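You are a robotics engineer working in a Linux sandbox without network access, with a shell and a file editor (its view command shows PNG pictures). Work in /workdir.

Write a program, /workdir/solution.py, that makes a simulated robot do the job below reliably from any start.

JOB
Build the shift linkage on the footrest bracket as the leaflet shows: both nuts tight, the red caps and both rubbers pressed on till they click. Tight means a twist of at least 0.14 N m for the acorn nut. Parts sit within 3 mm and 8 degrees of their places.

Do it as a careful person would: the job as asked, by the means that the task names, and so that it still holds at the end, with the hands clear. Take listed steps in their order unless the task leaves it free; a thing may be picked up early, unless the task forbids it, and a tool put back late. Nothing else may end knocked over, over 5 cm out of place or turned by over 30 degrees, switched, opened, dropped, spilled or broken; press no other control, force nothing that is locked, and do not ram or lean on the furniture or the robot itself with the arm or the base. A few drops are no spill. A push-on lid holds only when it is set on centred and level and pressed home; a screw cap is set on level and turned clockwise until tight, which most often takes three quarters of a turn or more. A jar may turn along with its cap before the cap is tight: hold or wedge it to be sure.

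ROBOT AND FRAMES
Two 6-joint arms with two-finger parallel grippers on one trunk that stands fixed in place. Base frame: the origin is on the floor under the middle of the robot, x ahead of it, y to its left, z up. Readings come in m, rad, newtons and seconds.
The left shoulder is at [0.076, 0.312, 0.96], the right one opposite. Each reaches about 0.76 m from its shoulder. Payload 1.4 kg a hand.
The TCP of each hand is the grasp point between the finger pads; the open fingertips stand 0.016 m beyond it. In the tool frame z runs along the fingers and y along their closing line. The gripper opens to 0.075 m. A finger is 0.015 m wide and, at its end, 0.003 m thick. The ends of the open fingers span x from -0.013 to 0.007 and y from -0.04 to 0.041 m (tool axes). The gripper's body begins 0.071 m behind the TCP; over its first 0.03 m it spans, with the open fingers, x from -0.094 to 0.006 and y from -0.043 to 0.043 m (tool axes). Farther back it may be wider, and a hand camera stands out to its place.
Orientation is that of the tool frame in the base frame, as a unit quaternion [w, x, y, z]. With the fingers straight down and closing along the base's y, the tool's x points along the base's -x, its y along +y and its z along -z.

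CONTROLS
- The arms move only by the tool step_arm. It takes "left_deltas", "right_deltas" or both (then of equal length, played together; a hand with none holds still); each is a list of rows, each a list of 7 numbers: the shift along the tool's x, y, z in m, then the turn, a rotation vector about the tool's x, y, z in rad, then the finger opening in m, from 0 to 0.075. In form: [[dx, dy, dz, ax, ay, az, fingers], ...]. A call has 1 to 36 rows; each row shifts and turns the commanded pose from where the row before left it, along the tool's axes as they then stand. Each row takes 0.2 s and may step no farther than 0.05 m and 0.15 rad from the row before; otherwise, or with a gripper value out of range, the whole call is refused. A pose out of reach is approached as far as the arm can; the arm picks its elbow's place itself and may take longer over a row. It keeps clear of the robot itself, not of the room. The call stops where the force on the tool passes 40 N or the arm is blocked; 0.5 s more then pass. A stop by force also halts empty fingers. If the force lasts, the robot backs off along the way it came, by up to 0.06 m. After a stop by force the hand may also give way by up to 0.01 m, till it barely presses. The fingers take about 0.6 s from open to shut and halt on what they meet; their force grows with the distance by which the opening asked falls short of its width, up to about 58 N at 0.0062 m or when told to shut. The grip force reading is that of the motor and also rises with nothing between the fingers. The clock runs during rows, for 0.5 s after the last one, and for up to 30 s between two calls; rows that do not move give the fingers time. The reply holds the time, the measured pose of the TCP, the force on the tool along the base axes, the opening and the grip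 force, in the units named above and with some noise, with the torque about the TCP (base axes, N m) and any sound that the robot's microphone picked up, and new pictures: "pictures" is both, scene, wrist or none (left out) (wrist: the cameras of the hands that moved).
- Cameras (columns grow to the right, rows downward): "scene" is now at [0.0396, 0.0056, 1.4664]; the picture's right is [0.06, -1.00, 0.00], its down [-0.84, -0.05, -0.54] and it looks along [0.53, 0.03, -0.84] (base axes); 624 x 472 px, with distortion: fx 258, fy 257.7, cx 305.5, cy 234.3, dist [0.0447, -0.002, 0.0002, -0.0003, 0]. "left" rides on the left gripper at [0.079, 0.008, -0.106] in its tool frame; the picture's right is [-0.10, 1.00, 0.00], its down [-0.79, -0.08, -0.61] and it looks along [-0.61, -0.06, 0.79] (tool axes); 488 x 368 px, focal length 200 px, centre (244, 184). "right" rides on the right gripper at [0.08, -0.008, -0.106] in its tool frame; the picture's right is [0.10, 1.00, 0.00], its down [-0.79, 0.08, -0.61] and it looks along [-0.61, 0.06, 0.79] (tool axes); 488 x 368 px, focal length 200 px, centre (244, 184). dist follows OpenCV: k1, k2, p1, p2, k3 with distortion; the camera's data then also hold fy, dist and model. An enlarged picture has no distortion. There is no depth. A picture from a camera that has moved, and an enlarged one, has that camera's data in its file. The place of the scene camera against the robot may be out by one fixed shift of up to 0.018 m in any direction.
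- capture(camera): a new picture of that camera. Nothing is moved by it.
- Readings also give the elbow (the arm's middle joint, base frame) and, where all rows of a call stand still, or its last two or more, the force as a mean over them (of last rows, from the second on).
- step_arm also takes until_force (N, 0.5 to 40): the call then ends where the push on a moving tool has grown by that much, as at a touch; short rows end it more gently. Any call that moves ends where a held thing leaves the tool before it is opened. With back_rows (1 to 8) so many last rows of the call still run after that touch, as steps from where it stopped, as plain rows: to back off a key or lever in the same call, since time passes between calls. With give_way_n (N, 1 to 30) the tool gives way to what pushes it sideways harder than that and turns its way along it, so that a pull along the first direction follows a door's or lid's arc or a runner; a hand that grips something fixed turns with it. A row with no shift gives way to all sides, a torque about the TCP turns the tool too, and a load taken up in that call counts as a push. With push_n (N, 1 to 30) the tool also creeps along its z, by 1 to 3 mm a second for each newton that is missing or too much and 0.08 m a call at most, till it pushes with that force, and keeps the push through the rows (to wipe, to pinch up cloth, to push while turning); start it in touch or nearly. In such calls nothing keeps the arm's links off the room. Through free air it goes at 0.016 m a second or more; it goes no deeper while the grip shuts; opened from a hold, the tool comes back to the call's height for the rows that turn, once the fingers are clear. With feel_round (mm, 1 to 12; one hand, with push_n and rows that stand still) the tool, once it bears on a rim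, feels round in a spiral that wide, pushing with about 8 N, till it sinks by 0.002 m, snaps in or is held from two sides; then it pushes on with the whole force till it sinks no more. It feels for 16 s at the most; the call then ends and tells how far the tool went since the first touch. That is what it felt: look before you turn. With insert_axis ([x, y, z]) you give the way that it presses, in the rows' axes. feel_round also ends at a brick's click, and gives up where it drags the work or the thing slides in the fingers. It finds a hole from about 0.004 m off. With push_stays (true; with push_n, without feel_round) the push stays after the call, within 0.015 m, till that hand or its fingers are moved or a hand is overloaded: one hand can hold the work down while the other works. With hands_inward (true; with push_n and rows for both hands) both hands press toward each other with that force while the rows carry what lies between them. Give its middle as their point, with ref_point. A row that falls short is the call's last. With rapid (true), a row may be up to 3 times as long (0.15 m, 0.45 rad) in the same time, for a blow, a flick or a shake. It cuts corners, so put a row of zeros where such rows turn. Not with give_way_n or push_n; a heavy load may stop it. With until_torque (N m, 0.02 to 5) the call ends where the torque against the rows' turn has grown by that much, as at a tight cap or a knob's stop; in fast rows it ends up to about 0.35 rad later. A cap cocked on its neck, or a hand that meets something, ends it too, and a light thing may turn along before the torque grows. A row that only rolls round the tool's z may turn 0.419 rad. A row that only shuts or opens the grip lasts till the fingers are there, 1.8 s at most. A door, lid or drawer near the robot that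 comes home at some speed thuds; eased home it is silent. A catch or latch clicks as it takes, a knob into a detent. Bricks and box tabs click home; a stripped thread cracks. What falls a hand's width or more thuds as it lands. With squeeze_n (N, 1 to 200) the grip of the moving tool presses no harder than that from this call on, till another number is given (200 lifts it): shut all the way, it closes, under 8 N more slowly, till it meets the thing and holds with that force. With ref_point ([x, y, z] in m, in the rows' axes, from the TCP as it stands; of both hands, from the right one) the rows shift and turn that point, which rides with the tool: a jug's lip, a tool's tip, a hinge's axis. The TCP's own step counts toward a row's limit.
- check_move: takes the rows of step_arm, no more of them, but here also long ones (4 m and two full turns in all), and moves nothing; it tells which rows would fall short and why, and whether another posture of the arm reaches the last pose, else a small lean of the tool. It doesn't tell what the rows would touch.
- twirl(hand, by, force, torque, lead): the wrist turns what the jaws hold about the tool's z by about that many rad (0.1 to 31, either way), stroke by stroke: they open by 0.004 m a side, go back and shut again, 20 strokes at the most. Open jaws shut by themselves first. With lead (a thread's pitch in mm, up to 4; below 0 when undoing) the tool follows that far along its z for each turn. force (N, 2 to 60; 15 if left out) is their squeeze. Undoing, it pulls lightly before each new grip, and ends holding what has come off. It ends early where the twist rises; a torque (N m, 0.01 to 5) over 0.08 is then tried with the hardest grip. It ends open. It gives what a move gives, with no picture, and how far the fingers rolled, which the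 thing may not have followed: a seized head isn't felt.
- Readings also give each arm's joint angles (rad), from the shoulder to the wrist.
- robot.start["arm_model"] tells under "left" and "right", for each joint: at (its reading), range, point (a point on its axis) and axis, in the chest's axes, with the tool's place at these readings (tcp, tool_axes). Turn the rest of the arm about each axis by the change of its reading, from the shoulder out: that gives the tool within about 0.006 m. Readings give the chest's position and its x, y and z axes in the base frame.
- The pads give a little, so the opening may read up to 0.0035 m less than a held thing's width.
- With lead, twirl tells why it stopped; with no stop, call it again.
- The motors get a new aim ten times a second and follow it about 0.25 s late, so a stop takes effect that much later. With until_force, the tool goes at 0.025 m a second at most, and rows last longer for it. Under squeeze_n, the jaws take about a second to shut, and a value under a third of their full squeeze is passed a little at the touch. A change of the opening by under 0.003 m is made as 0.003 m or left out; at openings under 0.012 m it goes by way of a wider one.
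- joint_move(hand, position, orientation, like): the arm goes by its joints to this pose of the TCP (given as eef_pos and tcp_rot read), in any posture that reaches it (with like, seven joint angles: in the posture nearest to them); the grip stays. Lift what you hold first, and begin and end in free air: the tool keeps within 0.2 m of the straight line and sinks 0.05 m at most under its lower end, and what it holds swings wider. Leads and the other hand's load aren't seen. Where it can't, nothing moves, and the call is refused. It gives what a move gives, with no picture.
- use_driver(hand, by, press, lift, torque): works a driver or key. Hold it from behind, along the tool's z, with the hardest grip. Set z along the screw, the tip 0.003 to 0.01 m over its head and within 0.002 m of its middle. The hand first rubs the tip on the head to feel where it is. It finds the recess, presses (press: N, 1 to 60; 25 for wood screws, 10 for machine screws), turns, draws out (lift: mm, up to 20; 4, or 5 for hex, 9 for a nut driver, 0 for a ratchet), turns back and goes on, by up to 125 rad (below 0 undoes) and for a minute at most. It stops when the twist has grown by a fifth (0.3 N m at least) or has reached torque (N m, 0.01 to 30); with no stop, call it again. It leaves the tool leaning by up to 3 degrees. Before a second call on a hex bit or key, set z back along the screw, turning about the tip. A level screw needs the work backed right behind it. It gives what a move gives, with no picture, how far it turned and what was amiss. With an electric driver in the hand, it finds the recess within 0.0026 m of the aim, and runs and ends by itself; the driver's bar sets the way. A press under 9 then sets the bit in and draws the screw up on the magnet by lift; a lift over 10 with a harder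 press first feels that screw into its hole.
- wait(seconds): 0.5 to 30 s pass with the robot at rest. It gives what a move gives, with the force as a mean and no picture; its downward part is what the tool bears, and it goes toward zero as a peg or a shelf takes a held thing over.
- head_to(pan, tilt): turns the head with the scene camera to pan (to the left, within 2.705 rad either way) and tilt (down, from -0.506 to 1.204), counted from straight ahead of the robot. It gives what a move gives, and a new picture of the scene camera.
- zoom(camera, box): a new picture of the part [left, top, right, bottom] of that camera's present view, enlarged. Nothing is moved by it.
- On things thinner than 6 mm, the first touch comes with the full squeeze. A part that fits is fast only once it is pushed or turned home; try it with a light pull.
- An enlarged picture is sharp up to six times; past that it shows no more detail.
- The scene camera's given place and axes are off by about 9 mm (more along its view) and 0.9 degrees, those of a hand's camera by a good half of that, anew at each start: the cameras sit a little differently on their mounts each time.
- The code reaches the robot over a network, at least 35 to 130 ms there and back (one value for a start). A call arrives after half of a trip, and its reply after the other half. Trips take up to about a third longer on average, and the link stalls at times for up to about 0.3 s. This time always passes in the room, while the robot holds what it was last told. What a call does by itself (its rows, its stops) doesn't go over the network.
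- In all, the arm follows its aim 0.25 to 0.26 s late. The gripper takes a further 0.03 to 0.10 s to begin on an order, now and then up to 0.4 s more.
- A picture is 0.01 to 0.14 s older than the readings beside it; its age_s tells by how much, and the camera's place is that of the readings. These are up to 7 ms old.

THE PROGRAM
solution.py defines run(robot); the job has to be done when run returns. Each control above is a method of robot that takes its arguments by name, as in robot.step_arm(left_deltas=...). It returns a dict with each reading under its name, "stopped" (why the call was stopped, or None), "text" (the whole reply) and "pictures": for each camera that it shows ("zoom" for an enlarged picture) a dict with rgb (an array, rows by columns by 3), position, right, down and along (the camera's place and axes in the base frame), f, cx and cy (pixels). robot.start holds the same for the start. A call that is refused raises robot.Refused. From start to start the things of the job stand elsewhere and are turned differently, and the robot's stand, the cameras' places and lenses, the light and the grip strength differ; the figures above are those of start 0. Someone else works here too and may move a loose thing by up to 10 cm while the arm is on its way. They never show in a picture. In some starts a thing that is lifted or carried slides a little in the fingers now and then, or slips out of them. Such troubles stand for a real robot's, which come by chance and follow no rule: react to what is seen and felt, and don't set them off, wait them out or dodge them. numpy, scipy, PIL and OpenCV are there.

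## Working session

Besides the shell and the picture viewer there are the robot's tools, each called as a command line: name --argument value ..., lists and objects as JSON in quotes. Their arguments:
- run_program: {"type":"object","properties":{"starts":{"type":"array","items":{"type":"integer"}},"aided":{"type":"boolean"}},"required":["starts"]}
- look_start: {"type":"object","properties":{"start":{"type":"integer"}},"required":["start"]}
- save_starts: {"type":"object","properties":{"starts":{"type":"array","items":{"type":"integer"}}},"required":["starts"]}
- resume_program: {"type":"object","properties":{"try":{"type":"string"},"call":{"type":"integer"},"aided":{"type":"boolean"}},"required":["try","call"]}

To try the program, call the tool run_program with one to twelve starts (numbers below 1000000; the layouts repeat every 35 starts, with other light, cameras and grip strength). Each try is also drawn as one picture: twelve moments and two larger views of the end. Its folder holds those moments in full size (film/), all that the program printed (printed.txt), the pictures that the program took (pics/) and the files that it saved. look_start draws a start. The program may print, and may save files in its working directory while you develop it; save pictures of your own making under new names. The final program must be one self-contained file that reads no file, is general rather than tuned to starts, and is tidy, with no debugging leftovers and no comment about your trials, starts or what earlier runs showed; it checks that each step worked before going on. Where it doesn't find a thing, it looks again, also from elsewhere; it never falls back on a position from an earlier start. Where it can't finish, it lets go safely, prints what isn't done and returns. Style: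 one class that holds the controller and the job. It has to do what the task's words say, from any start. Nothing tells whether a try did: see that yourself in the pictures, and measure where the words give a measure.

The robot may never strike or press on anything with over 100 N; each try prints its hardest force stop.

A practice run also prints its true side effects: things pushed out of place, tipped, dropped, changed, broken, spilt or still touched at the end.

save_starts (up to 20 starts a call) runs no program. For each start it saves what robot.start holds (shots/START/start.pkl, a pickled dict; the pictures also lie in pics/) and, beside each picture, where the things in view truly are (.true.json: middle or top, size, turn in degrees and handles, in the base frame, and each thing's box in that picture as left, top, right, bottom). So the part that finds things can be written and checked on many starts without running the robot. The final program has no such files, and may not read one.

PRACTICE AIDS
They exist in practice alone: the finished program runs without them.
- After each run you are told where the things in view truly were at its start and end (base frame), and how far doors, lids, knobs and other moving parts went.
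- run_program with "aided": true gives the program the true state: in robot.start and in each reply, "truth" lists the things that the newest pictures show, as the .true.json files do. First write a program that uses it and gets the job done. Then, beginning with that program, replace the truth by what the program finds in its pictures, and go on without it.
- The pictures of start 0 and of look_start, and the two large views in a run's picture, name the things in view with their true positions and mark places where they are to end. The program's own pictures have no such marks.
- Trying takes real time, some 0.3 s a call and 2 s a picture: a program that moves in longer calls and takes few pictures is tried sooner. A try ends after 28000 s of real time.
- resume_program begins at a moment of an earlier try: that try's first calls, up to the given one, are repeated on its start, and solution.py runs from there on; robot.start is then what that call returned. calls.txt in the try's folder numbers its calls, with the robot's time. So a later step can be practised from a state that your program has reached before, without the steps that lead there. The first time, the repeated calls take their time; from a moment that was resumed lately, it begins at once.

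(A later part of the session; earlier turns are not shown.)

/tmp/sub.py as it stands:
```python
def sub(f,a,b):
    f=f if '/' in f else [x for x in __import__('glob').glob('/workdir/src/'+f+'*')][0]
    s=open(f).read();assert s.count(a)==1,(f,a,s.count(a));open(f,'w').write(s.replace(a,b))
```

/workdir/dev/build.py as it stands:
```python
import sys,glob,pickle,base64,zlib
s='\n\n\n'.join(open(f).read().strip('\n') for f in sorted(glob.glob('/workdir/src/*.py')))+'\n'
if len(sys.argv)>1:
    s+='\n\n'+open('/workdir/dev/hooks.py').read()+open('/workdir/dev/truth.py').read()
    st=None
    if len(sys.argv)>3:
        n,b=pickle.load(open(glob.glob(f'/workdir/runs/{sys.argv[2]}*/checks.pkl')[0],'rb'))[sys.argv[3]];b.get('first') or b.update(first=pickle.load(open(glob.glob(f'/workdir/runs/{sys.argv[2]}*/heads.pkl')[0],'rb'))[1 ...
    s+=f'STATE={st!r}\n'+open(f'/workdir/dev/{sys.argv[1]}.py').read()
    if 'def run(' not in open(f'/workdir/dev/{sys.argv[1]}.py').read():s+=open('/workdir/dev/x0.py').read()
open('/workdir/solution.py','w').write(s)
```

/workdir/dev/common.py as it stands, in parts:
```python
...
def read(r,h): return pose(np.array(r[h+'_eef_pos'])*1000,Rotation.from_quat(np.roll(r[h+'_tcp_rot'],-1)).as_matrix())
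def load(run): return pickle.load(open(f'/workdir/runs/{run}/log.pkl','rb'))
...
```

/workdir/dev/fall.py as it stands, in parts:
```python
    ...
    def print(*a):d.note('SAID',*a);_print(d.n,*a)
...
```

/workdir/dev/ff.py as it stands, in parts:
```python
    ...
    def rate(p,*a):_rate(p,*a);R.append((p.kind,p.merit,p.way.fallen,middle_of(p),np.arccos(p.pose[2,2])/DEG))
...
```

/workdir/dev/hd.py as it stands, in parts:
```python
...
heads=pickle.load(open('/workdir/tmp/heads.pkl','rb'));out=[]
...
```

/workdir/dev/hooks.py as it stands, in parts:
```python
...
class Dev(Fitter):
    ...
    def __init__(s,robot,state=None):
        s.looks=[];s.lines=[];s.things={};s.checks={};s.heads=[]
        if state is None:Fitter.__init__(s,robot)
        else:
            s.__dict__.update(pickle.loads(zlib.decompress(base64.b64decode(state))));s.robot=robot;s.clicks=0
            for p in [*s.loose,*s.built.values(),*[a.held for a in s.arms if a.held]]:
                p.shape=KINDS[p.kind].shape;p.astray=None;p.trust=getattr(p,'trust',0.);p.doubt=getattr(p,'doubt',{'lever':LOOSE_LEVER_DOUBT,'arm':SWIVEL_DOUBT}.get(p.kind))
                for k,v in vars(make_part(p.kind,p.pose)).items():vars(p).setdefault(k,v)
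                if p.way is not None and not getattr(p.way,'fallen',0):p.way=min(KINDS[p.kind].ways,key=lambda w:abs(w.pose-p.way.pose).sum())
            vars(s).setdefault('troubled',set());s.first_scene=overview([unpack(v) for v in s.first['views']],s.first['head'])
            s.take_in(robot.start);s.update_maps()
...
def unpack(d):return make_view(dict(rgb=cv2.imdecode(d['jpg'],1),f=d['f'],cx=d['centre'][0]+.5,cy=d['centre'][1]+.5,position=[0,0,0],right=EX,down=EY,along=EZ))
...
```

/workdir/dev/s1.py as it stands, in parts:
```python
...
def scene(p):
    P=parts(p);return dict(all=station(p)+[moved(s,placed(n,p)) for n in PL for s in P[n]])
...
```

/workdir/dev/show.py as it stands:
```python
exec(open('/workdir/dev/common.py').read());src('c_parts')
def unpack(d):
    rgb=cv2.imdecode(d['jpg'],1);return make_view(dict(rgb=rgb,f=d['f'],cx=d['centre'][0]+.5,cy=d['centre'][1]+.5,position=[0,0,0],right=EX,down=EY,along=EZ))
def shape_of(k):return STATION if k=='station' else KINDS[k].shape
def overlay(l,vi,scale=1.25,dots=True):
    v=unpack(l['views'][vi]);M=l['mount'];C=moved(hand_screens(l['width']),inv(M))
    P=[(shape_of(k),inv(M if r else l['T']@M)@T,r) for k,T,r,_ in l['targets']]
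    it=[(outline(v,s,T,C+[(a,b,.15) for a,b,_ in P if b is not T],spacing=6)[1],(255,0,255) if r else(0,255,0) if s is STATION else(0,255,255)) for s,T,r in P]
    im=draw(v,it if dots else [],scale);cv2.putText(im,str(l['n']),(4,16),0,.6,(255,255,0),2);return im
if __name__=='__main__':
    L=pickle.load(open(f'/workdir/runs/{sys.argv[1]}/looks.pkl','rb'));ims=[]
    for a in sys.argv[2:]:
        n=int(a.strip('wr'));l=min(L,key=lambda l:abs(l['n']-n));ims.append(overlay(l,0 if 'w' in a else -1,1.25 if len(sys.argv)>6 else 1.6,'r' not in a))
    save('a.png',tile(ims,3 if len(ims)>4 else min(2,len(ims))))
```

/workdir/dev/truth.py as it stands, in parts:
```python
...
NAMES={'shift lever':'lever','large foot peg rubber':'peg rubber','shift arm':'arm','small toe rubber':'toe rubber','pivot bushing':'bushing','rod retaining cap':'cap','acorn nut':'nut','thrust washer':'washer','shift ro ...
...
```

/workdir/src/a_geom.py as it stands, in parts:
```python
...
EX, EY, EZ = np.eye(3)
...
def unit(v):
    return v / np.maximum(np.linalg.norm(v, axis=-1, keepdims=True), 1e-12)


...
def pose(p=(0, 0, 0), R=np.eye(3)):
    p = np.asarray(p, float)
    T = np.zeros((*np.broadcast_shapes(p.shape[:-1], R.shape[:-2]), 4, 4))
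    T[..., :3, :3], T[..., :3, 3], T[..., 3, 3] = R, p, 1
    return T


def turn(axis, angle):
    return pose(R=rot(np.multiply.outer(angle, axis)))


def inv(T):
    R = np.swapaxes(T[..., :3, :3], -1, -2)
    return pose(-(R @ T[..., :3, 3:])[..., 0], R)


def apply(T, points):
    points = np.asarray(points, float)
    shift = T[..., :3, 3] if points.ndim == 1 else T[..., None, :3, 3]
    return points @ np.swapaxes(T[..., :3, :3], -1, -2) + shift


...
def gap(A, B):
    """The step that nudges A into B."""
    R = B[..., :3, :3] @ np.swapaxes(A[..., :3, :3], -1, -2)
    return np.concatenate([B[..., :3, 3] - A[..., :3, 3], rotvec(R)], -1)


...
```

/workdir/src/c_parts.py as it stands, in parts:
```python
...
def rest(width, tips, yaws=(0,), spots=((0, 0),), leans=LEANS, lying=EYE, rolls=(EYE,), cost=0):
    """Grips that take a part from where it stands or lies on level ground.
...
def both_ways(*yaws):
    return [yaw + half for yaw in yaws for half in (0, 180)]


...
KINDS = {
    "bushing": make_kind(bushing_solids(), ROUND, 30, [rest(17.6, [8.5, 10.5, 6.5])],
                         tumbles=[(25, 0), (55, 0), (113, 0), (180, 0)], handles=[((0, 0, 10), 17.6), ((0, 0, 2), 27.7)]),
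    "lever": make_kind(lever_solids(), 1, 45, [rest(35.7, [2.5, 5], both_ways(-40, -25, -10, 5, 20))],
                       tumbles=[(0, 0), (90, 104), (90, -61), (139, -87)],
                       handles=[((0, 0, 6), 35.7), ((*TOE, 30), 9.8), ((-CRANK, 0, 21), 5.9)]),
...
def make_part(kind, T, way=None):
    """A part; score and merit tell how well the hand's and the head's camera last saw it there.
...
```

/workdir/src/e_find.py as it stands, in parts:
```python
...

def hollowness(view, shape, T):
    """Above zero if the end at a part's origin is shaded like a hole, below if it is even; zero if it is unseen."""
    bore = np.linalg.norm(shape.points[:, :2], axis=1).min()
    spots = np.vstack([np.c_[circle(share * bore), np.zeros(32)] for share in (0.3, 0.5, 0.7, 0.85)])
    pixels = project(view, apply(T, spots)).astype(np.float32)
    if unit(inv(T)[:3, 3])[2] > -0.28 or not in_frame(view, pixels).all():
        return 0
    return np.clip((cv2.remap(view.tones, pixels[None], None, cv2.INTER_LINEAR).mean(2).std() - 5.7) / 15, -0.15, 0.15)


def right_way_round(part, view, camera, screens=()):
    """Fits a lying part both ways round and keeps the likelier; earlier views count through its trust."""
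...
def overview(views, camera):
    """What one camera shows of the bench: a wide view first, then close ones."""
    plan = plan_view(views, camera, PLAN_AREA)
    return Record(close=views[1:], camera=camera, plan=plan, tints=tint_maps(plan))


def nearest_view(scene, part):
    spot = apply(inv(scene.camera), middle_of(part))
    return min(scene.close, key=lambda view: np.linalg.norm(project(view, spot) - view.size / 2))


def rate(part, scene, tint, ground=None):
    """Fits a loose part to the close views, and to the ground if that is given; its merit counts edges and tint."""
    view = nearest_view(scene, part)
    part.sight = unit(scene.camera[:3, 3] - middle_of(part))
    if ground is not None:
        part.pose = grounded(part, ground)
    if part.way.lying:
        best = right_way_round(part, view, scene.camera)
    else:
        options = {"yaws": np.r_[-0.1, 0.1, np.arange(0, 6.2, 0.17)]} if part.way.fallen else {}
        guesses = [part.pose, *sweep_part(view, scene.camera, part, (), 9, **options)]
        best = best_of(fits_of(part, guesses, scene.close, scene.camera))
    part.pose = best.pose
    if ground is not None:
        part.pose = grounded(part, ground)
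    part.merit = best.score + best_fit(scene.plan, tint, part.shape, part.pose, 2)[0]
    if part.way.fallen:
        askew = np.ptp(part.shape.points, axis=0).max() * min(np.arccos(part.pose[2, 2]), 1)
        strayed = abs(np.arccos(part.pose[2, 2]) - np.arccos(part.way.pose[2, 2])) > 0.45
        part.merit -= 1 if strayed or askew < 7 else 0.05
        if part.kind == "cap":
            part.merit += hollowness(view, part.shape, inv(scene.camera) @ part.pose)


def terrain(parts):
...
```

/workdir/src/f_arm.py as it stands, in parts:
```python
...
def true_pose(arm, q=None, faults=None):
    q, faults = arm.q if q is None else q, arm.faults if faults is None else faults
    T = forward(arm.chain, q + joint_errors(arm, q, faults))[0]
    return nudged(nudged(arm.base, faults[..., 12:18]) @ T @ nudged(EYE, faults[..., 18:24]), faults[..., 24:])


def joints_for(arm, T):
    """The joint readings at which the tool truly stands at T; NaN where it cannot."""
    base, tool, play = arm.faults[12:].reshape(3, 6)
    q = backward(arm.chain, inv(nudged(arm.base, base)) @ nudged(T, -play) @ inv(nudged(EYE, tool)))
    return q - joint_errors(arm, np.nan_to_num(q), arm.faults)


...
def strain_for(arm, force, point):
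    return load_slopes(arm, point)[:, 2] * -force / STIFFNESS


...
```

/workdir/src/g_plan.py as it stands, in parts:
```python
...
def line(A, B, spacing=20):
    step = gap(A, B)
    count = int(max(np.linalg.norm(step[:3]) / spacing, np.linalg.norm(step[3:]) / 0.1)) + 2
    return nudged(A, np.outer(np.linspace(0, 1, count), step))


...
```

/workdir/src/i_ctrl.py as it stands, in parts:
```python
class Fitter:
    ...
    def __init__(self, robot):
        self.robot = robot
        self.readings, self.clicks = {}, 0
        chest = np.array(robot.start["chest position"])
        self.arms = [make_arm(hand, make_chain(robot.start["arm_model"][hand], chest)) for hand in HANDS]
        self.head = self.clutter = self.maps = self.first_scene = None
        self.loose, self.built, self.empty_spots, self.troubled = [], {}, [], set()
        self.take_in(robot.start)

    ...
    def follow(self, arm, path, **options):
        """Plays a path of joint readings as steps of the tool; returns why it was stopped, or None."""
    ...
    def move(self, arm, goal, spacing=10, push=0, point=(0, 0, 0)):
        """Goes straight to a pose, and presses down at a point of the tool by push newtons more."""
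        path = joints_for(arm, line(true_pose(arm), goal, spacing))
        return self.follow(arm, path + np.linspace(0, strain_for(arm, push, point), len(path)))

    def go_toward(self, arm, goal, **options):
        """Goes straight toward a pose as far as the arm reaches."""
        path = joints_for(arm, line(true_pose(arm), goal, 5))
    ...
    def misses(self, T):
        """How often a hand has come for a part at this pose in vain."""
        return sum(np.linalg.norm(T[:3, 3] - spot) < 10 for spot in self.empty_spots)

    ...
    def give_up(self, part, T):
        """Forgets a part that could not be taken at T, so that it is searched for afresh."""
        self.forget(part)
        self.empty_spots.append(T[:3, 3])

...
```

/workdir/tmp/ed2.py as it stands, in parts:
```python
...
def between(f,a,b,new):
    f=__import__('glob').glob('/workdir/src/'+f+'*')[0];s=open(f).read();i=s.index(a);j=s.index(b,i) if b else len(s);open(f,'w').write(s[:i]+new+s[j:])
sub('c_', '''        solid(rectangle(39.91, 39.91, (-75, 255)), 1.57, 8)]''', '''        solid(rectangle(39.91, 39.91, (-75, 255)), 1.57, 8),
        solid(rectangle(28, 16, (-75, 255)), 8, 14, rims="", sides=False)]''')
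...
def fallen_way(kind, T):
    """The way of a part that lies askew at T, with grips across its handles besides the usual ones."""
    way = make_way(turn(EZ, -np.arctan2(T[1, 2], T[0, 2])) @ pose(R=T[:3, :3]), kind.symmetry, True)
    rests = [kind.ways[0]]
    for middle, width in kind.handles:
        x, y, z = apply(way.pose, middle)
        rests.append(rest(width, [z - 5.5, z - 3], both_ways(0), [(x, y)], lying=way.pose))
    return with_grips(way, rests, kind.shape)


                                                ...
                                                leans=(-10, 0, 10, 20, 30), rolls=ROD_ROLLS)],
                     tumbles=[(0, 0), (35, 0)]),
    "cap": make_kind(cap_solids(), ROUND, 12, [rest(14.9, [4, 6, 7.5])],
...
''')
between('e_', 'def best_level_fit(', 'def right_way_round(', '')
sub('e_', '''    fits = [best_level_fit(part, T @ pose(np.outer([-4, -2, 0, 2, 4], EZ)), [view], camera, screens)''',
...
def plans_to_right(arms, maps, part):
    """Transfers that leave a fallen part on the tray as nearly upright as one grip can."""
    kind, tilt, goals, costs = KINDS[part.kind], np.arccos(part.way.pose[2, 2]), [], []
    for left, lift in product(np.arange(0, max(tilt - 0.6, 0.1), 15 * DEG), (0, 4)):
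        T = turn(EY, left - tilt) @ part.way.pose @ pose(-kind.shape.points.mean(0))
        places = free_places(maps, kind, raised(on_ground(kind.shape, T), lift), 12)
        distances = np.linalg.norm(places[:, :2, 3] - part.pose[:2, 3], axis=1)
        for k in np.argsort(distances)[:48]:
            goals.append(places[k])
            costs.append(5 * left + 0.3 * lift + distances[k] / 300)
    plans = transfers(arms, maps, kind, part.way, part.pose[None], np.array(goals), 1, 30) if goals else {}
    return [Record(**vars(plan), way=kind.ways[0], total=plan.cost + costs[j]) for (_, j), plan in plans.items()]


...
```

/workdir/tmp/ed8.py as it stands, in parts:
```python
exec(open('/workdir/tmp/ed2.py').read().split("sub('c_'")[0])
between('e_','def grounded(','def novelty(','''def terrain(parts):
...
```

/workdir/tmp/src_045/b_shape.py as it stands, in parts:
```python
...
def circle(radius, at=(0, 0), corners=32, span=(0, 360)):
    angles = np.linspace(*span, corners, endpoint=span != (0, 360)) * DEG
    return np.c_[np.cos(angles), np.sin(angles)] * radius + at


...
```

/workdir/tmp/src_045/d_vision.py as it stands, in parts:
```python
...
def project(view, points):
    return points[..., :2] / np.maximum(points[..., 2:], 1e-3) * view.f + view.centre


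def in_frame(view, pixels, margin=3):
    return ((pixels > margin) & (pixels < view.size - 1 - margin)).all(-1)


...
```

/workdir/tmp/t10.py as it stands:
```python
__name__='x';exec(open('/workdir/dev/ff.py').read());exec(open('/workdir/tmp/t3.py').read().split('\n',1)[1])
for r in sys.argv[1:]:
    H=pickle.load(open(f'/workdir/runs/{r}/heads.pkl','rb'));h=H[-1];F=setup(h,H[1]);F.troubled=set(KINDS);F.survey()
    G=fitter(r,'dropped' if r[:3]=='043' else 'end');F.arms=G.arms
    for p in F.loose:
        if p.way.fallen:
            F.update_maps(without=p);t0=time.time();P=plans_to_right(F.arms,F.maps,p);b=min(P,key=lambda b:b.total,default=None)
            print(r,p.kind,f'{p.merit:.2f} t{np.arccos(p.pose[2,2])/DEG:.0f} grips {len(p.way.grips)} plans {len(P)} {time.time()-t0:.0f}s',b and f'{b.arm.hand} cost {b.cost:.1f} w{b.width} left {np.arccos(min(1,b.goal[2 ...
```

```bash
cd /workdir; rm -rf tmp/src_046; cp -r src tmp/src_046; cat > tmp/ed3.py <<'EOF'
exec(open('/workdir/tmp/ed2.py').read().split("sub('c_'")[0])
between('e_', 'def hollowness(', 'def right_way_round(', '''def end_tones(view, T, radii):
    """Tones on rings round the origin of a part at T; None if that end of it is not seen."""
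    pixels = project(view, apply(T, [np.c_[circle(radius), np.zeros(32)] for radius in radii])).astype(np.float32)
    if unit(inv(T)[:3, 3])[2] > -0.28 or not in_frame(view, pixels).all():
        return None
    return cv2.remap(view.tones, pixels, None, cv2.INTER_LINEAR).mean(2)


def hollowness(view, shape, T):
    """Above zero if the end at a rubber's origin is shaded like a hole, below if it is even."""
    bore = np.linalg.norm(shape.points[:, :2], axis=1).min()
    tones = end_tones(view, T, bore * np.array([0.3, 0.5, 0.7, 0.85]))
    return 0 if tones is None else np.clip((tones.std() - 5.7) / 15, -0.15, 0.15)


def openness(view, T):
    """Above zero if the end at a cap's origin is darker in the middle, as its open end is, and below if not."""
    tones = end_tones(view, T, [1, 2, 4.8, 5.8])
    return 0 if tones is None else np.clip(3 * (0.95 - tones[:2].mean() / tones[2:].mean()), -0.15, 0.15)


''')
sub('e_', '''        part.merit -= 1 if strayed or askew < 7 else 0.05
        if part.kind == "cap":
            part.merit += hollowness(view, part.shape, inv(scene.camera) @ part.pose)
''', '''        part.merit -= 1 if strayed or askew < 7 else 0.05
    if part.kind == "cap" and ground is not None:
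        T = inv(scene.camera) @ part.pose
        part.merit += openness(view, T) - openness(view, T @ pose(13 * EZ) @ turn(EX, np.pi))
''')
sub('c_', '''    for middle, width in kind.handles:
        x, y, z = apply(way.pose, middle)
        rests.append(rest(width, [z - 5.5, z - 3], both_ways(0), [(x, y)], lying=way.pose))''', '''    for k, (middle, width) in enumerate(kind.handles):
        x, y, z = apply(way.pose, middle)
        rests.append(rest(width, [z - 5.5, z - 3], both_ways(0), [(x, y)], lying=way.pose, cost=0.7 * k))''')
sub('c_', "tumbles=[(0, 0), (35, 0)]),", "tumbles=[(0, 0)]),")
sub('g_', "costs.append(5 * left + 0.3 * lift", "costs.append(4 * left + 14 * max(left - 0.55, 0) + 0.3 * lift")
sub('i_', '''        path = joints_for(arm, line(true_pose(arm), goal, spacing))
        return self.follow(arm, path + np.linspace(0, strain_for(arm, push, point), len(path)))
''', '''        path = joints_for(arm, line(true_pose(arm), goal, spacing))
        path = path[:np.cumprod(np.isfinite(path).all(1)).sum()]
        if len(path) > 1:
            self.follow(arm, path + np.linspace(0, strain_for(arm, push, point), len(path)))
''')
sub('i_', "return sum(np.linalg.norm(T[:3, 3] - spot) < 10 for spot in self.empty_spots)",
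 "return sum(np.linalg.norm(gap(T, other)[:3]) < 10 and T[:3, 2] @ other[:3, 2] > 0.7 for other in self.missed)")
sub('i_', "self.empty_spots.append(T[:3, 3])", "self.missed.append(T)")
sub('i_', "self.loose, self.built, self.empty_spots, self.troubled", "self.loose, self.built, self.missed, self.troubled")
EOF
python3 tmp/ed3.py; grep -n "self.move(" src/i_ctrl.py | head -20; sed -i "s/vars(s).setdefault('troubled',set());/vars(s).setdefault('troubled',set());vars(s).setdefault('missed',[]);/" dev/hooks.py; cat tmp/t3.py; cat dev/ff.py; grep -h CHECKPOINT runs/046*/log.txt | grep -v survey | tr '\n' ' '
```

```text
122:            self.move(arm, nudged(true_pose(arm), error * np.where(abs(error) > np.repeat((3, 0.02), 3), 1, GAINS)))
415:            self.move(arm, nudged(true_pose(arm), step), 3, push, apply(part.pose, part.lead))
435:            self.move(arm, self.holder(arm, part, track(height + 6), free))
461:        self.move(arm, true_pose(arm), push=-6, point=arm.held.pose[:3, 3])
exec(open('/workdir/dev/common.py').read());src('c_parts','e_find','f_arm','g_plan','h_steps','i_ctrl')
def fitter(run,key):
    st=pickle.load(open(f'/workdir/runs/{run}/checks.pkl','rb'))[str(key)][1];F=Fitter.__new__(Fitter);F.__dict__.update(st)
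    for p in [*F.loose,*F.built.values(),*[a.held for a in F.arms if a.held]]:
        p.shape=KINDS[p.kind].shape
        for k,v in vars(make_part(p.kind,p.pose)).items():vars(p).setdefault(k,v)
        if p.way is not None and not getattr(p.way,'fallen',0):p.way=min(KINDS[p.kind].ways,key=lambda w:abs(w.pose-p.way.pose).sum())
    F.update_maps();return F
# ff.py k runs: survey with every kind in trouble on the last head views
exec(open('/workdir/dev/show.py').read().split("if __name__")[0]);src('e_find','f_arm','g_plan','h_steps','i_ctrl')
exec(open('/workdir/dev/truth.py').read().split('def from_truth')[0])
def setup(h,first):
    F=Fitter.__new__(Fitter);F.head=h['head'];F.empty_spots=[];F.built={n:make_part(k,T) for n,(k,T) in h['built'].items()};F.loose=[];F.arms=[]
    F.first_scene=overview([unpack(v) for v in first['views']],first['head']);F.head_views=lambda:[unpack(v) for v in h['views']];return F
SEARCH_ORDER[-2:]=['nut','washer']
if __name__=='__main__':
  for r in sys.argv[2:][int(sys.argv[1])::2]:
    r,_,k=r.partition(':');H=pickle.load(open(f'/workdir/runs/{r}/heads.pkl','rb'));h=H[int(k or -1)];F=setup(h,H[0]);F.troubled=set(KINDS);t0=time.time()
    R=[];_rate=rate
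    def rate(p,*a):_rate(p,*a);R.append((p.kind,p.merit,p.way.fallen,middle_of(p),np.arccos(p.pose[2,2])/DEG))
    F.survey();rate=_rate;o=[]
    for p in F.loose:
        c=apply(p.pose,(p.shape.points.max(0)+p.shape.points.min(0))/2)
        t=min([t for t in h['things'] if NAMES.get(t['name'])==p.kind],key=lambda t:np.linalg.norm(np.array(t['centre'])*1000-h['S']-c));e=c-np.array(t['centre'])*1000+h['S']
        tilt=np.arccos(np.clip(p.pose[2,2],-1,1))/DEG;other=max([(m,a) for k,m,f,x,a in R if k==p.kind and abs(a-tilt)>20 and np.linalg.norm(x-middle_of(p))<30],default=(0,0))
        o.append(f"{p.kind[:3]} {p.merit:.2f} t{tilt:.0f}/{t['tilt']} vs {other[0]:.2f} t{other[1]:.0f}"+(f' e{e.round().astype(int).tolist()}' if np.linalg.norm(e)>2.5 else ''))
    print(r,f'{time.time()-t0:.0f}s',F.unseen(),'|'.join(x for x in o if x[:3] not in('peg','toe')),flush=True)
  45 CHECKPOINT ready   75 CHECKPOINT bushing0  130 CHECKPOINT bushing1  216 CHECKPOINT bushing2  299 CHECKPOINT bushing3  377 CHECKPOINT bushing4  415 CHECKPOINT washer0  454 CHECKPOINT washer1  492 CHECKPOINT lever0  554 CHECKPOINT rod0  569 CHECKPOINT rod1  597 CHECKPOINT rod2   47 CHECKPOINT ready   77 CHECKPOINT cap0  130 CHECKPOINT bushing0  198 CHECKPOINT nut0  294 CHECKPOINT nut1  373 CHECKPOINT nut2  417 CHECKPOINT arm0  442 CHECKPOINT arm1  450 CHECKPOINT arm2  458 CHECKPOINT arm3  466 CHECKPOINT arm4  474 CHECKPOINT arm5   45 CHECKPOINT ready   75 CHECKPOINT bushing0  119 CHECKPOINT washer0  163 CHECKPOINT lever0  201 CHECKPOINT rod0  235 CHECKPOINT rod1  293 CHECKPOINT rod2  348 CHECKPOINT rod3  397 CHECKPOINT rod4  456 CHECKPOINT rod5   47 CHECKPOINT ready   83 CHECKPOINT bushing0  140 CHECKPOINT bushing1  207 CHECKPOINT nut0  300 CHECKPOINT nut1  342 CHECKPOINT rod0  391 CHECKPOINT rod1  429 CHECKPOINT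 washer0 
```

```bash
cd /workdir; sed -i 's/F.empty_spots=\[\]/F.missed=[]/' dev/ff.py; sed -i "s/    F.update_maps();return F/    vars(F).setdefault('missed',[]);F.update_maps();return F/" tmp/t3.py; cat > tmp/t11.py <<'EOF'
__name__='x';exec(open('/workdir/dev/ff.py').read())
for f in sorted(glob.glob('/workdir/runs/04[2-6]*/heads.pkl')):
    H=pickle.load(open(f,'rb'));o=[]
    for h in [H[1],H[-1]] if len(H)>1 else []:
        if h['S'] is None:continue
        V=[unpack(v) for v in h['views']];sc=overview(V,h['head'])
        for t in h['things']:
            if NAMES.get(t['name'])=='cap' and t['centre'][2]*1000-h['S'][2]<20 and (t['tilt']<5 or t['tilt']>170):
                c=np.array(t['centre'])*1000-h['S'];p=make_part('cap',pose(c-7*EZ),KINDS['cap'].ways[0]);rate(p,sc,sc.tints['cap']);v=nearest_view(sc,p);T=inv(h['head'])@p.pose@pose(13*EZ)@turn(EX,np.pi)
                tn=end_tones(v,T,[1,2,4.8,5.8]);o.append(f"{'U' if t['tilt']>90 else ''}{tn[:2].mean()/tn[2:].mean():.2f}")
    print(f.split('/')[-2],*o,flush=True)
EOF
OMP_NUM_THREADS=1 timeout 550 python3 tmp/t11.py
```

```text
042_start10 1.03 1.13
042_start11 1.03 1.06
042_start2 1.04 1.07
042_start4 1.03 1.12 1.03 1.12
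042_start5 1.04 1.14
042_start6 1.02 1.12 1.03 1.12
042_start8 1.03 1.13
042_start9 1.03 1.14 1.03 1.15
043_start10 1.03 1.13
043_start12 1.05 1.13 1.13
043_start7 1.04 1.16 U0.55
045_start12 1.04 1.13 1.04 1.13
045_start13 1.03 1.11 1.03 1.11
045_start14 1.04 1.12
045_start15
045_start4 1.03 1.12 1.03 1.12
045_start6 1.02 1.12 1.03 1.12
045_start8 1.03 1.13 1.03 1.13
045_start9 1.03 1.14 1.02 1.14
046_start0 1.02 1.13 1.13 1.02
046_start1 1.04 1.12 1.05 U0.61
046_start2 1.04 1.07 1.04 1.08
046_start3 1.02 1.10 1.02 1.10
```

```bash
cd /workdir; cat > tmp/ed4.py <<'EOF'
exec(open('/workdir/tmp/ed2.py').read().split("sub('c_'")[0])
sub('e_', "np.clip(3 * (0.95 - tones[:2].mean() / tones[2:].mean()), -0.15, 0.15)", "np.clip(0.85 - tones[:2].mean() / tones[2:].mean(), -0.15, 0.15)")
EOF
python3 tmp/ed4.py; OMP_NUM_THREADS=1 timeout 550 python3 dev/fg.py 046_start1:cap0 046_start2:rod1 046_start0:bushing0; OMP_NUM_THREADS=1 timeout 200 python3 tmp/t10.py 043_start7 043_start10 2>&1 | tail; python3 dev/build.py r1
```

```text
046_start1:cap0 5s ['1.96 t0/0 e1', '1.91 t178/180 e1'] | ['1.96 t0/0 e1', '1.91 t178/180 e1', '1.91 t178/180 e1', '1.89 t179/180 e1', '1.89 t179/180 e1', '1.81 t0/0 e1', '1.77 t82/180 e1']
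046_start2:rod1 9s ['1.41 t0/1 e1'] | ['1.41 t0/1 e1', '1.41 t0/1 e1', '1.41 t0/1 e1', '0.70 t0/1 e269', '0.69 t0/1 e264', '0.69 t0/1 e46', '0.52 t8/1 e79']
046_start0:bushing0 5s ['1.60 t113/112 e1'] | ['1.60 t113/112 e1', '1.60 t114/112 e1', '1.32 t52/112 e5', '1.32 t173/112 e4', '1.31 t52/112 e6', '1.29 t174/112 e4', '1.24 t26/112 e5']
043_start7 bushing 1.64 t49 grips 78 plans 239 0s right cost 8.0 w17.6 left 25 at [-85.  77.   6.] pick z[-0.31  0.7  -0.65] y-0.54 place z[ 0.    0.82 -0.58]
043_start7 arm 1.41 t92 grips 152 plans 255 0s right cost 7.7 w5.7 left 13 at [ -70. -257.    4.] pick z[ 0.71 -0.04 -0.71] y-0.00 place z[-0.48  0.28 -0.83]
043_start7 rod 1.18 t14 grips 450 plans 33 0s left cost 0.2 w6.2 left 14 at [ 50. 189.   5.] pick z[ 0.07 -0.39 -0.92] y0.11 place z[ 0.39  0.03 -0.92]
043_start7 nut 1.27 t93 grips 64 plans 512 1s right cost 1.9 w19.40821987111293 left 53 at [ -15. -278.    8.] pick z[-0.01 -0.26 -0.97] y-0.03 place z[ 0.39  0.75 -0.54]
043_start10 cap 1.88 t93 grips 72 plans 442 1s right cost 1.3 w14.9 left 13 at [ -20. -272.    2.] pick z[ 0.71 -0.02 -0.71] y0.00 place z[ 0.    0.57 -0.82]
043_start10 cap 1.80 t88 grips 72 plans 401 0s left cost 2.6 w14.9 left 25 at [ 48. 193.   3.] pick z[-0.21  0.27 -0.94] y0.00 place z[ 0.34 -0.59 -0.73]
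043_start10 arm 1.41 t90 grips 154 plans 285 0s right cost 1.4 w5.7 left 13 at [ -39. -206.    4.] pick z[ 0.59 -0.39 -0.71] y-0.00 place z[ 0.    0.54 -0.84]
043_start10 rod 1.26 t8 grips 450 plans 9 0s left cost 0.7 w6.2 left 8 at [-85.  80.   4.] pick z[ 0.2  -0.46 -0.86] y0.21 place z[ 0.07 -0.5  -0.86]
043_start10 nut 1.30 t91 grips 64 plans 505 1s right cost 1.2 w21.0 left 26 at [ -88. -195.    4.] pick z[-0.28  0.55 -0.79] y0.00 place z[ 0.22 -0.39 -0.89]
043_start10 washer 1.17 t68 grips 56 plans 363 0s left cost 0.0 w27.6 left 27 at [-20. 191.   6.] pick z[-0.17 -0.   -0.98] y-0.00 place z[-0.   -0.51 -0.86]
```

run_program --starts '[4,6,8,9,12,13,15,16]' --aided true

```text
start 4: the program did not end by itself; ended at 1844 s after 1666 calls; force stops 0; side effects: none; picture: runs/047_start4/film.png
truly, at the start (base frame, m): pivot bushing middle [0.412, 0.253, 0.752], turned -70.0 degrees; shift lever middle [0.576, 0.347, 0.768], turned -98.0 degrees; thrust washer middle [0.44, 0.335, 0.759], turned -90.0 degrees; shift arm middle [0.534, -0.153, 0.76], turned 113.0 degrees; shift rod middle [0.635, 0.07, 0.764], turned -90.0 degrees; acorn nut middle [0.541, 0.251, 0.753], turned 63.0 degrees; acorn nut middle [0.398, -0.266, 0.749], turned -85.0 degrees; rod retaining cap middle [0.554, -0.238, 0.751], turned -89.0 degrees; small toe rubber middle [0.413, -0.139, 0.754], turned -178.0 degrees; large foot peg rubber middle [0.609, -0.21, 0.76], turned 83.0 degrees; washer rest middle [0.44, 0.335, 0.751], turned -90.0 degrees; lock spring middle [0.487, -0.46, 0.756], turned -90.0 degrees; adjuster nut middle [0.486, -0.38, 0.752], turned -90.0 degrees; release parts board middle [0.523, -0.45, 0.75], turned -90.0 degrees; outer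 release ramp middle [0.543, -0.505, 0.752], turned -90.0 degrees; inner release ramp middle [0.547, -0.406, 0.752], turned 65.0 degrees
truly, at the end (base frame, m): shift lever middle [0.526, 0.11, 0.798], turned -87.0 degrees; thrust washer middle [0.51, 0.12, 0.787], turned 151.0 degrees; shift arm middle [0.492, -0.021, 0.786], turned -88.0 degrees; shift rod middle [0.466, 0.048, 0.79], turned -90.0 degrees; acorn nut middle [0.51, 0.12, 0.798], turned -36.0 degrees; acorn nut middle [0.51, -0.02, 0.798], turned -99.0 degrees; rod retaining cap middle [0.466, 0.117, 0.801], turned 140.0 degrees; rod retaining cap middle [0.465, -0.022, 0.801], turned -179.0 degrees; small toe rubber middle [0.413, -0.139, 0.754], turned -178.0 degrees; large foot peg rubber middle [0.535, 0.18, 0.814], turned 111.0 degrees; lock spring middle [0.487, -0.46, 0.756], turned -90.0 degrees; washer rest middle [0.44, 0.335, 0.751], turned -90.0 degrees; adjuster nut middle [0.486, -0.38, 0.752], turned -90.0 degrees; release parts board middle [0.523, -0.45, 0.75], turned -90.0 degrees; outer release ramp middle [0.543, -0.505, 0.752], turned -90.0 degrees; inner release ramp middle [0.547, -0.406, 0.752], turned 65.0 degrees
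60 bushing: the bushing is not where it was seen
1041 rod: the rod is not where it was seen
1058 rod: the rod is not where it was seen

start 6: the program did not end by itself; ended at 1519 s after 1403 calls; force stops 0; side effects: none; picture: runs/047_start6/film.png
truly, at the start (base frame, m): pivot bushing middle [0.444, 0.342, 0.752], turned -16.0 degrees; shift lever middle [0.562, 0.271, 0.768], turned -105.0 degrees; thrust washer middle [0.44, 0.285, 0.759], turned -90.0 degrees; shift arm middle [0.483, -0.159, 0.76], turned 1.0 degrees; shift rod middle [0.635, 0.02, 0.764], turned -90.0 degrees; acorn nut middle [0.475, 0.192, 0.753], turned 123.0 degrees; acorn nut middle [0.461, -0.317, 0.749], turned -27.0 degrees; rod retaining cap middle [0.704, 0.196, 0.747], turned -164.0 degrees; rod retaining cap middle [0.515, -0.343, 0.747], turned -32.0 degrees; small toe rubber middle [0.663, -0.154, 0.754], turned 122.0 degrees; large foot peg rubber middle [0.645, -0.252, 0.76], turned -30.0 degrees; washer rest middle [0.44, 0.285, 0.751], turned -90.0 degrees; adjuster nut middle [0.486, -0.43, 0.752], turned -90.0 degrees; footrest bracket middle [0.515, 0.03, 0.797], turned -90.0 degrees; blue job tray middle [0.54, 0.03, 0.746], turned -90.0 degrees; inner release ramp middle [0.547, -0.456, 0.752], turned 65.0 degrees
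truly, at the end (base frame, m): shift lever middle [0.525, 0.059, 0.798], turned -89.0 degrees; thrust washer middle [0.51, 0.07, 0.787], turned 39.0 degrees; shift arm middle [0.492, -0.071, 0.786], turned -88.0 degrees; shift rod middle [0.465, -0.002, 0.789], turned -90.0 degrees; acorn nut middle [0.51, 0.07, 0.798], turned 113.0 degrees; acorn nut middle [0.51, -0.07, 0.798], turned -38.0 degrees; rod retaining cap middle [0.465, 0.068, 0.801], turned -149.0 degrees; rod retaining cap middle [0.465, -0.072, 0.801], turned 27.0 degrees; small toe rubber middle [0.663, -0.154, 0.754], turned 122.0 degrees; large foot peg rubber middle [0.646, -0.253, 0.76], turned -30.0 degrees; lock spring middle [0.487, -0.51, 0.756], turned -90.0 degrees; adjuster nut middle [0.486, -0.43, 0.752], turned -90.0 degrees; release parts board middle [0.523, -0.5, 0.75], turned -90.0 degrees; washer rest middle [0.44, 0.283, 0.751], turned -91.0 degrees; outer release ramp middle [0.543, -0.555, 0.752], turned -90.0 degrees; inner release ramp middle [0.547, -0.456, 0.752], turned 65.0 degrees

start 8: the program did not end by itself; ended at 1381 s after 1159 calls; force stops 0; side effects: none; picture: runs/047_start8/film.png
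truly, at the start (base frame, m): pivot bushing middle [0.44, 0.27, 0.752], turned -90.0 degrees; shift lever middle [0.545, 0.379, 0.768], turned -53.0 degrees; thrust washer middle [0.44, 0.335, 0.759], turned -90.0 degrees; shift arm middle [0.432, -0.132, 0.76], turned 124.0 degrees; shift rod middle [0.635, 0.07, 0.764], turned -90.0 degrees; acorn nut middle [0.541, -0.194, 0.753], turned 120.0 degrees; rod retaining cap middle [0.64, 0.25, 0.751], turned -90.0 degrees; rod retaining cap middle [0.444, -0.266, 0.747], turned -89.0 degrees; small toe rubber middle [0.542, -0.136, 0.754], turned 93.0 degrees; large foot peg rubber middle [0.533, -0.303, 0.756], turned 107.0 degrees; footrest bracket middle [0.515, 0.08, 0.797], turned -90.0 degrees; lock spring middle [0.487, -0.46, 0.756], turned -90.0 degrees; blue job tray middle [0.54, 0.08, 0.746], turned -90.0 degrees; adjuster nut middle [0.486, -0.38, 0.752], turned -90.0 degrees; washer rest middle [0.44, 0.335, 0.751], turned -90.0 degrees; release parts board middle [0.523, -0.45, 0.75], turned -90.0 degrees
truly, at the end (base frame, m): shift lever middle [0.526, 0.11, 0.798], turned -87.0 degrees; thrust washer middle [0.51, 0.12, 0.787], turned 144.0 degrees; shift arm middle [0.491, -0.021, 0.786], turned -88.0 degrees; shift rod middle [0.465, 0.048, 0.79], turned -90.0 degrees; acorn nut middle [0.51, 0.12, 0.798], turned -157.0 degrees; acorn nut middle [0.51, -0.02, 0.798], turned 141.0 degrees; rod retaining cap middle [0.466, 0.118, 0.801], turned -89.0 degrees; rod retaining cap middle [0.465, -0.022, 0.801], turned -44.0 degrees; small toe rubber middle [0.542, -0.136, 0.754], turned 93.0 degrees; large foot peg rubber middle [0.533, -0.303, 0.756], turned 107.0 degrees; lock spring middle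 [0.487, -0.46, 0.756], turned -90.0 degrees; washer rest middle [0.44, 0.335, 0.751], turned -90.0 degrees; adjuster nut middle [0.486, -0.38, 0.752], turned -90.0 degrees; release parts board middle [0.523, -0.45, 0.75], turned -90.0 degrees; outer release ramp middle [0.543, -0.505, 0.752], turned -90.0 degrees; inner release ramp middle [0.547, -0.406, 0.752], turned 65.0 degrees

start 9: the program ran to its end; ended at 2116 s after 1991 calls; force stops 0; side effects: none; picture: runs/047_start9/film.png
truly, at the start (base frame, m): pivot bushing middle [0.433, 0.198, 0.752], turned 26.0 degrees; shift lever middle [0.578, 0.293, 0.768], turned -138.0 degrees; thrust washer middle [0.44, 0.285, 0.759], turned -90.0 degrees; shift arm middle [0.501, -0.169, 0.76], turned -98.0 degrees; shift rod middle [0.635, 0.02, 0.764], turned -90.0 degrees; acorn nut middle [0.564, 0.192, 0.753], turned 114.0 degrees; acorn nut middle [0.661, -0.251, 0.753], turned 68.0 degrees; rod retaining cap middle [0.702, 0.225, 0.747], turned -159.0 degrees; rod retaining cap middle [0.401, -0.309, 0.747], turned -136.0 degrees; small toe rubber middle [0.636, -0.153, 0.754], turned -173.0 degrees; large foot peg rubber middle [0.474, -0.343, 0.756], turned 106.0 degrees; washer rest middle [0.44, 0.285, 0.751], turned -90.0 degrees; adjuster nut middle [0.486, -0.43, 0.752], turned -90.0 degrees; footrest bracket middle [0.515, 0.03, 0.797], turned -90.0 degrees; blue job tray middle [0.54, 0.03, 0.746], turned -90.0 degrees; inner release ramp middle [0.547, -0.456, 0.752], turned 65.0 degrees
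truly, at the end (base frame, m): shift lever middle [0.526, 0.06, 0.798], turned -91.0 degrees; thrust washer middle [0.511, 0.07, 0.787], turned 146.0 degrees; shift arm middle [0.492, -0.069, 0.786], turned -92.0 degrees; shift rod middle [0.466, 0.001, 0.79], turned -90.0 degrees; acorn nut middle [0.511, 0.07, 0.798], turned 23.0 degrees; acorn nut middle [0.511, -0.07, 0.798], turned 141.0 degrees; rod retaining cap middle [0.466, 0.071, 0.802], turned -161.0 degrees; rod retaining cap middle [0.465, -0.069, 0.801], turned 89.0 degrees; small toe rubber middle [0.585, 0.038, 0.806], turned 164.0 degrees; large foot peg rubber middle [0.536, 0.13, 0.814], turned 105.0 degrees; lock spring middle [0.487, -0.51, 0.756], turned -90.0 degrees; adjuster nut middle [0.486, -0.43, 0.752], turned -90.0 degrees; washer rest middle [0.441, 0.285, 0.751], turned -90.0 degrees; release parts board middle [0.523, -0.5, 0.75], turned -90.0 degrees; outer release ramp middle [0.543, -0.555, 0.752], turned -90.0 degrees; inner release ramp middle [0.547, -0.456, 0.752], turned 65.0 degrees
290 shift arm: the arm is not where it was seen
1991 The shift linkage is built.
3550s real 379s cpu

start 12: the program did not end by itself; ended at 1878 s after 1655 calls; force stops 0; side effects: none; picture: runs/047_start12/film.png
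truly, at the start (base frame, m): pivot bushing middle [0.325, 0.397, 0.748], turned -38.0 degrees; shift lever middle [0.505, 0.411, 0.768], turned 125.0 degrees; thrust washer middle [0.39, 0.385, 0.759], turned -90.0 degrees; shift arm middle [0.497, -0.069, 0.76], turned 58.0 degrees; shift rod middle [0.585, 0.12, 0.764], turned -90.0 degrees; acorn nut middle [0.45, 0.32, 0.753], turned -90.0 degrees; acorn nut middle [0.457, -0.257, 0.749], turned -7.0 degrees; rod retaining cap middle [0.653, 0.346, 0.747], turned -125.0 degrees; rod retaining cap middle [0.512, -0.227, 0.747], turned 107.0 degrees; small toe rubber middle [0.616, -0.079, 0.755], turned 141.0 degrees; large foot peg rubber middle [0.479, -0.179, 0.76], turned 95.0 degrees; lock spring middle [0.437, -0.41, 0.756], turned -90.0 degrees; adjuster nut middle [0.436, -0.33, 0.752], turned -90.0 degrees; release parts board middle [0.473, -0.4, 0.75], turned -90.0 degrees; outer release ramp middle [0.493, -0.455, 0.752], turned -90.0 degrees; inner release ramp middle [0.497, -0.356, 0.752], turned 65.0 degrees
truly, at the end (base frame, m): shift lever middle [0.476, 0.162, 0.798], turned -88.0 degrees; thrust washer middle [0.461, 0.171, 0.787], turned 121.0 degrees; shift arm middle [0.442, 0.03, 0.786], turned -89.0 degrees; shift rod middle [0.416, 0.1, 0.79], turned -90.0 degrees; acorn nut middle [0.461, 0.17, 0.798], turned 141.0 degrees; acorn nut middle [0.46, 0.03, 0.798], turned 154.0 degrees; rod retaining cap middle [0.416, 0.17, 0.801], turned -127.0 degrees; rod retaining cap middle [0.415, 0.03, 0.801], turned 8.0 degrees; small toe rubber middle [0.616, -0.079, 0.754], turned 141.0 degrees; large foot peg rubber middle [0.486, 0.23, 0.814], turned 17.0 degrees; washer rest middle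 [0.391, 0.385, 0.751], turned -90.0 degrees; lock spring middle [0.437, -0.41, 0.756], turned -90.0 degrees; outer release ramp middle [0.493, -0.455, 0.752], turned -90.0 degrees; adjuster nut middle [0.436, -0.33, 0.752], turned -90.0 degrees; release parts board middle [0.473, -0.4, 0.75], turned -90.0 degrees; inner release ramp middle [0.497, -0.356, 0.752], turned 65.0 degrees
345 shift arm: the arm is not where it was seen

start 13: the program did not end by itself; ended at 1408 s after 1229 calls; force stops 0; side effects: none; picture: runs/047_start13/film.png
truly, at the start (base frame, m): pivot bushing middle [0.308, 0.259, 0.752], turned 74.0 degrees; shift lever middle [0.462, 0.321, 0.768], turned -105.0 degrees; thrust washer middle [0.34, 0.335, 0.759], turned -90.0 degrees; shift arm middle [0.522, -0.095, 0.76], turned 67.0 degrees; shift rod middle [0.535, 0.07, 0.764], turned -90.0 degrees; acorn nut middle [0.4, 0.27, 0.753], turned -90.0 degrees; acorn nut middle [0.359, -0.27, 0.749], turned 172.0 degrees; rod retaining cap middle [0.427, -0.19, 0.751], turned 154.0 degrees; small toe rubber middle [0.575, -0.156, 0.754], turned -176.0 degrees; large foot peg rubber middle [0.568, -0.228, 0.787], turned 90.0 degrees; footrest bracket middle [0.415, 0.08, 0.797], turned -90.0 degrees; lock spring middle [0.387, -0.46, 0.756], turned -90.0 degrees; adjuster nut middle [0.386, -0.38, 0.752], turned -90.0 degrees; blue job tray middle [0.44, 0.08, 0.746], turned -90.0 degrees; release parts board middle [0.423, -0.45, 0.75], turned -90.0 degrees; outer release ramp middle [0.443, -0.505, 0.752], turned -90.0 degrees
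truly, at the end (base frame, m): shift lever middle [0.425, 0.111, 0.798], turned -90.0 degrees; thrust washer middle [0.41, 0.121, 0.787], turned 150.0 degrees; shift arm middle [0.392, -0.019, 0.786], turned -91.0 degrees; shift rod middle [0.365, 0.051, 0.79], turned -90.0 degrees; acorn nut middle [0.41, 0.12, 0.798], turned -157.0 degrees; acorn nut middle [0.41, -0.02, 0.798], turned -98.0 degrees; rod retaining cap middle [0.365, 0.121, 0.801], turned 7.0 degrees; rod retaining cap middle [0.365, -0.019, 0.801], turned 153.0 degrees; small toe rubber middle [0.575, -0.156, 0.754], turned -176.0 degrees; large foot peg rubber middle [0.435, 0.18, 0.814], turned 135.0 degrees; lock spring middle [0.387, -0.46, 0.756], turned -90.0 degrees; adjuster nut middle [0.386, -0.38, 0.752], turned -90.0 degrees; washer rest middle [0.34, 0.335, 0.751], turned -90.0 degrees; release parts board middle [0.423, -0.45, 0.75], turned -90.0 degrees; outer release ramp middle [0.443, -0.505, 0.752], turned -90.0 degrees; inner release ramp middle [0.447, -0.406, 0.752], turned 65.0 degrees

start 15: the program ran to its end; ended at 2348 s after 2357 calls; force stops 0; side effects: none; picture: runs/047_start15/film.png
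truly, at the start (base frame, m): pivot bushing middle [0.374, 0.183, 0.752], turned 115.0 degrees; shift lever middle [0.527, 0.252, 0.768], turned 106.0 degrees; thrust washer middle [0.39, 0.235, 0.759], turned -90.0 degrees; shift arm middle [0.374, -0.217, 0.76], turned 53.0 degrees; shift rod middle [0.585, -0.03, 0.764], turned -90.0 degrees; acorn nut middle [0.429, 0.163, 0.753], turned -94.0 degrees; acorn nut middle [0.551, -0.335, 0.753], turned -17.0 degrees; rod retaining cap middle [0.625, 0.197, 0.751], turned -111.0 degrees; rod retaining cap middle [0.59, -0.368, 0.747], turned -169.0 degrees; small toe rubber middle [0.522, -0.245, 0.754], turned -120.0 degrees; large foot peg rubber middle [0.6, -0.274, 0.76], turned 166.0 degrees; adjuster nut middle [0.436, -0.48, 0.752], turned -90.0 degrees; lock spring middle [0.437, -0.56, 0.756], turned -90.0 degrees; washer rest middle [0.39, 0.235, 0.751], turned -90.0 degrees; release parts board middle [0.473, -0.55, 0.75], turned -90.0 degrees; inner release ramp middle [0.497, -0.506, 0.752], turned 65.0 degrees
truly, at the end (base frame, m): shift lever middle [0.475, 0.01, 0.798], turned -90.0 degrees; thrust washer middle [0.46, 0.02, 0.787], turned 149.0 degrees; shift arm middle [0.442, -0.12, 0.786], turned -90.0 degrees; shift rod middle [0.415, -0.05, 0.79], turned -90.0 degrees; acorn nut middle [0.461, 0.02, 0.798], turned 127.0 degrees; acorn nut middle [0.46, -0.12, 0.798], turned -159.0 degrees; rod retaining cap middle [0.415, 0.02, 0.802], turned -112.0 degrees; rod retaining cap middle [0.415, -0.12, 0.801], turned -107.0 degrees; small toe rubber middle [0.535, -0.01, 0.806], turned 179.0 degrees; large foot peg rubber middle [0.486, 0.08, 0.814], turned 118.0 degrees; adjuster nut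 middle [0.436, -0.48, 0.752], turned -90.0 degrees; lock spring middle [0.437, -0.56, 0.756], turned -90.0 degrees; release parts board middle [0.473, -0.55, 0.75], turned -90.0 degrees; inner release ramp middle [0.497, -0.506, 0.752], turned 65.0 degrees; outer release ramp middle [0.493, -0.605, 0.752], turned -90.0 degrees; washer rest middle [0.39, 0.235, 0.751], turned -90.0 degrees
147 lever: the lever is not where it was seen
468 shift arm: the fingers did not shut on the arm
858 shaft nut: the nut has slipped out of the fingers
888 shaft nut: the nut is not where it was seen
1765 shift arm's cap: the cap does not go on
2357 The shift linkage is built.
3851s real 472s cpu

start 16: the program ran to its end; ended at 2367 s after 2458 calls; force stops 0; side effects: none; picture: runs/047_start16/film.png
truly, at the start (base frame, m): pivot bushing middle [0.458, 0.526, 0.748], turned -47.0 degrees; shift lever middle [0.512, 0.421, 0.768], turned -105.0 degrees; thrust washer middle [0.39, 0.435, 0.759], turned -90.0 degrees; shift arm middle [0.403, -0.028, 0.76], turned -65.0 degrees; shift rod middle [0.585, 0.17, 0.764], turned -90.0 degrees; acorn nut middle [0.447, 0.35, 0.753], turned -139.0 degrees; acorn nut middle [0.36, -0.165, 0.749], turned -111.0 degrees; rod retaining cap middle [0.655, 0.391, 0.747], turned -148.0 degrees; small toe rubber middle [0.532, -0.05, 0.754], turned 92.0 degrees; large foot peg rubber middle [0.439, -0.097, 0.76], turned -106.0 degrees; lock spring middle [0.437, -0.36, 0.756], turned -90.0 degrees; adjuster nut middle [0.436, -0.28, 0.752], turned -90.0 degrees; release parts board middle [0.473, -0.35, 0.75], turned -90.0 degrees; outer release ramp middle [0.493, -0.405, 0.752], turned -90.0 degrees; inner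 release ramp middle [0.497, -0.306, 0.752], turned 65.0 degrees; washer rest middle [0.39, 0.435, 0.751], turned -90.0 degrees
truly, at the end (base frame, m): shift lever middle [0.477, 0.209, 0.798], turned -89.0 degrees; thrust washer middle [0.46, 0.22, 0.787], turned 164.0 degrees; shift arm middle [0.442, 0.079, 0.786], turned -88.0 degrees; shift rod middle [0.416, 0.148, 0.79], turned -91.0 degrees; acorn nut middle [0.46, 0.22, 0.798], turned 84.0 degrees; acorn nut middle [0.46, 0.08, 0.798], turned -41.0 degrees; rod retaining cap middle [0.417, 0.219, 0.802], turned -145.0 degrees; rod retaining cap middle [0.415, 0.078, 0.801], turned 103.0 degrees; small toe rubber middle [0.537, 0.19, 0.806], turned 150.0 degrees; large foot peg rubber middle [0.486, 0.28, 0.814], turned 15.0 degrees; washer rest middle [0.39, 0.435, 0.751], turned -90.0 degrees; lock spring middle [0.437, -0.36, 0.756], turned -90.0 degrees; outer release ramp middle [0.493, -0.405, 0.752], turned -90.0 degrees; release parts board middle [0.473, -0.35, 0.75], turned -90.0 degrees; adjuster nut middle [0.436, -0.28, 0.752], turned -90.0 degrees; inner release ramp middle [0.497, -0.306, 0.752], turned 65.0 degrees
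152 lever: the lever is not where it was seen
1011 rod: an eye of the rod has missed its pin
1231 rod: an eye of the rod has missed its pin
1410 rod: an eye of the rod has missed its pin
1553 rod: an eye of the rod has missed its pin
1672 rod: an eye of the rod has missed its pin
1922 lever's cap: it has not clicked
2458 The shift linkage is built.
4203s real 515s cpu
```

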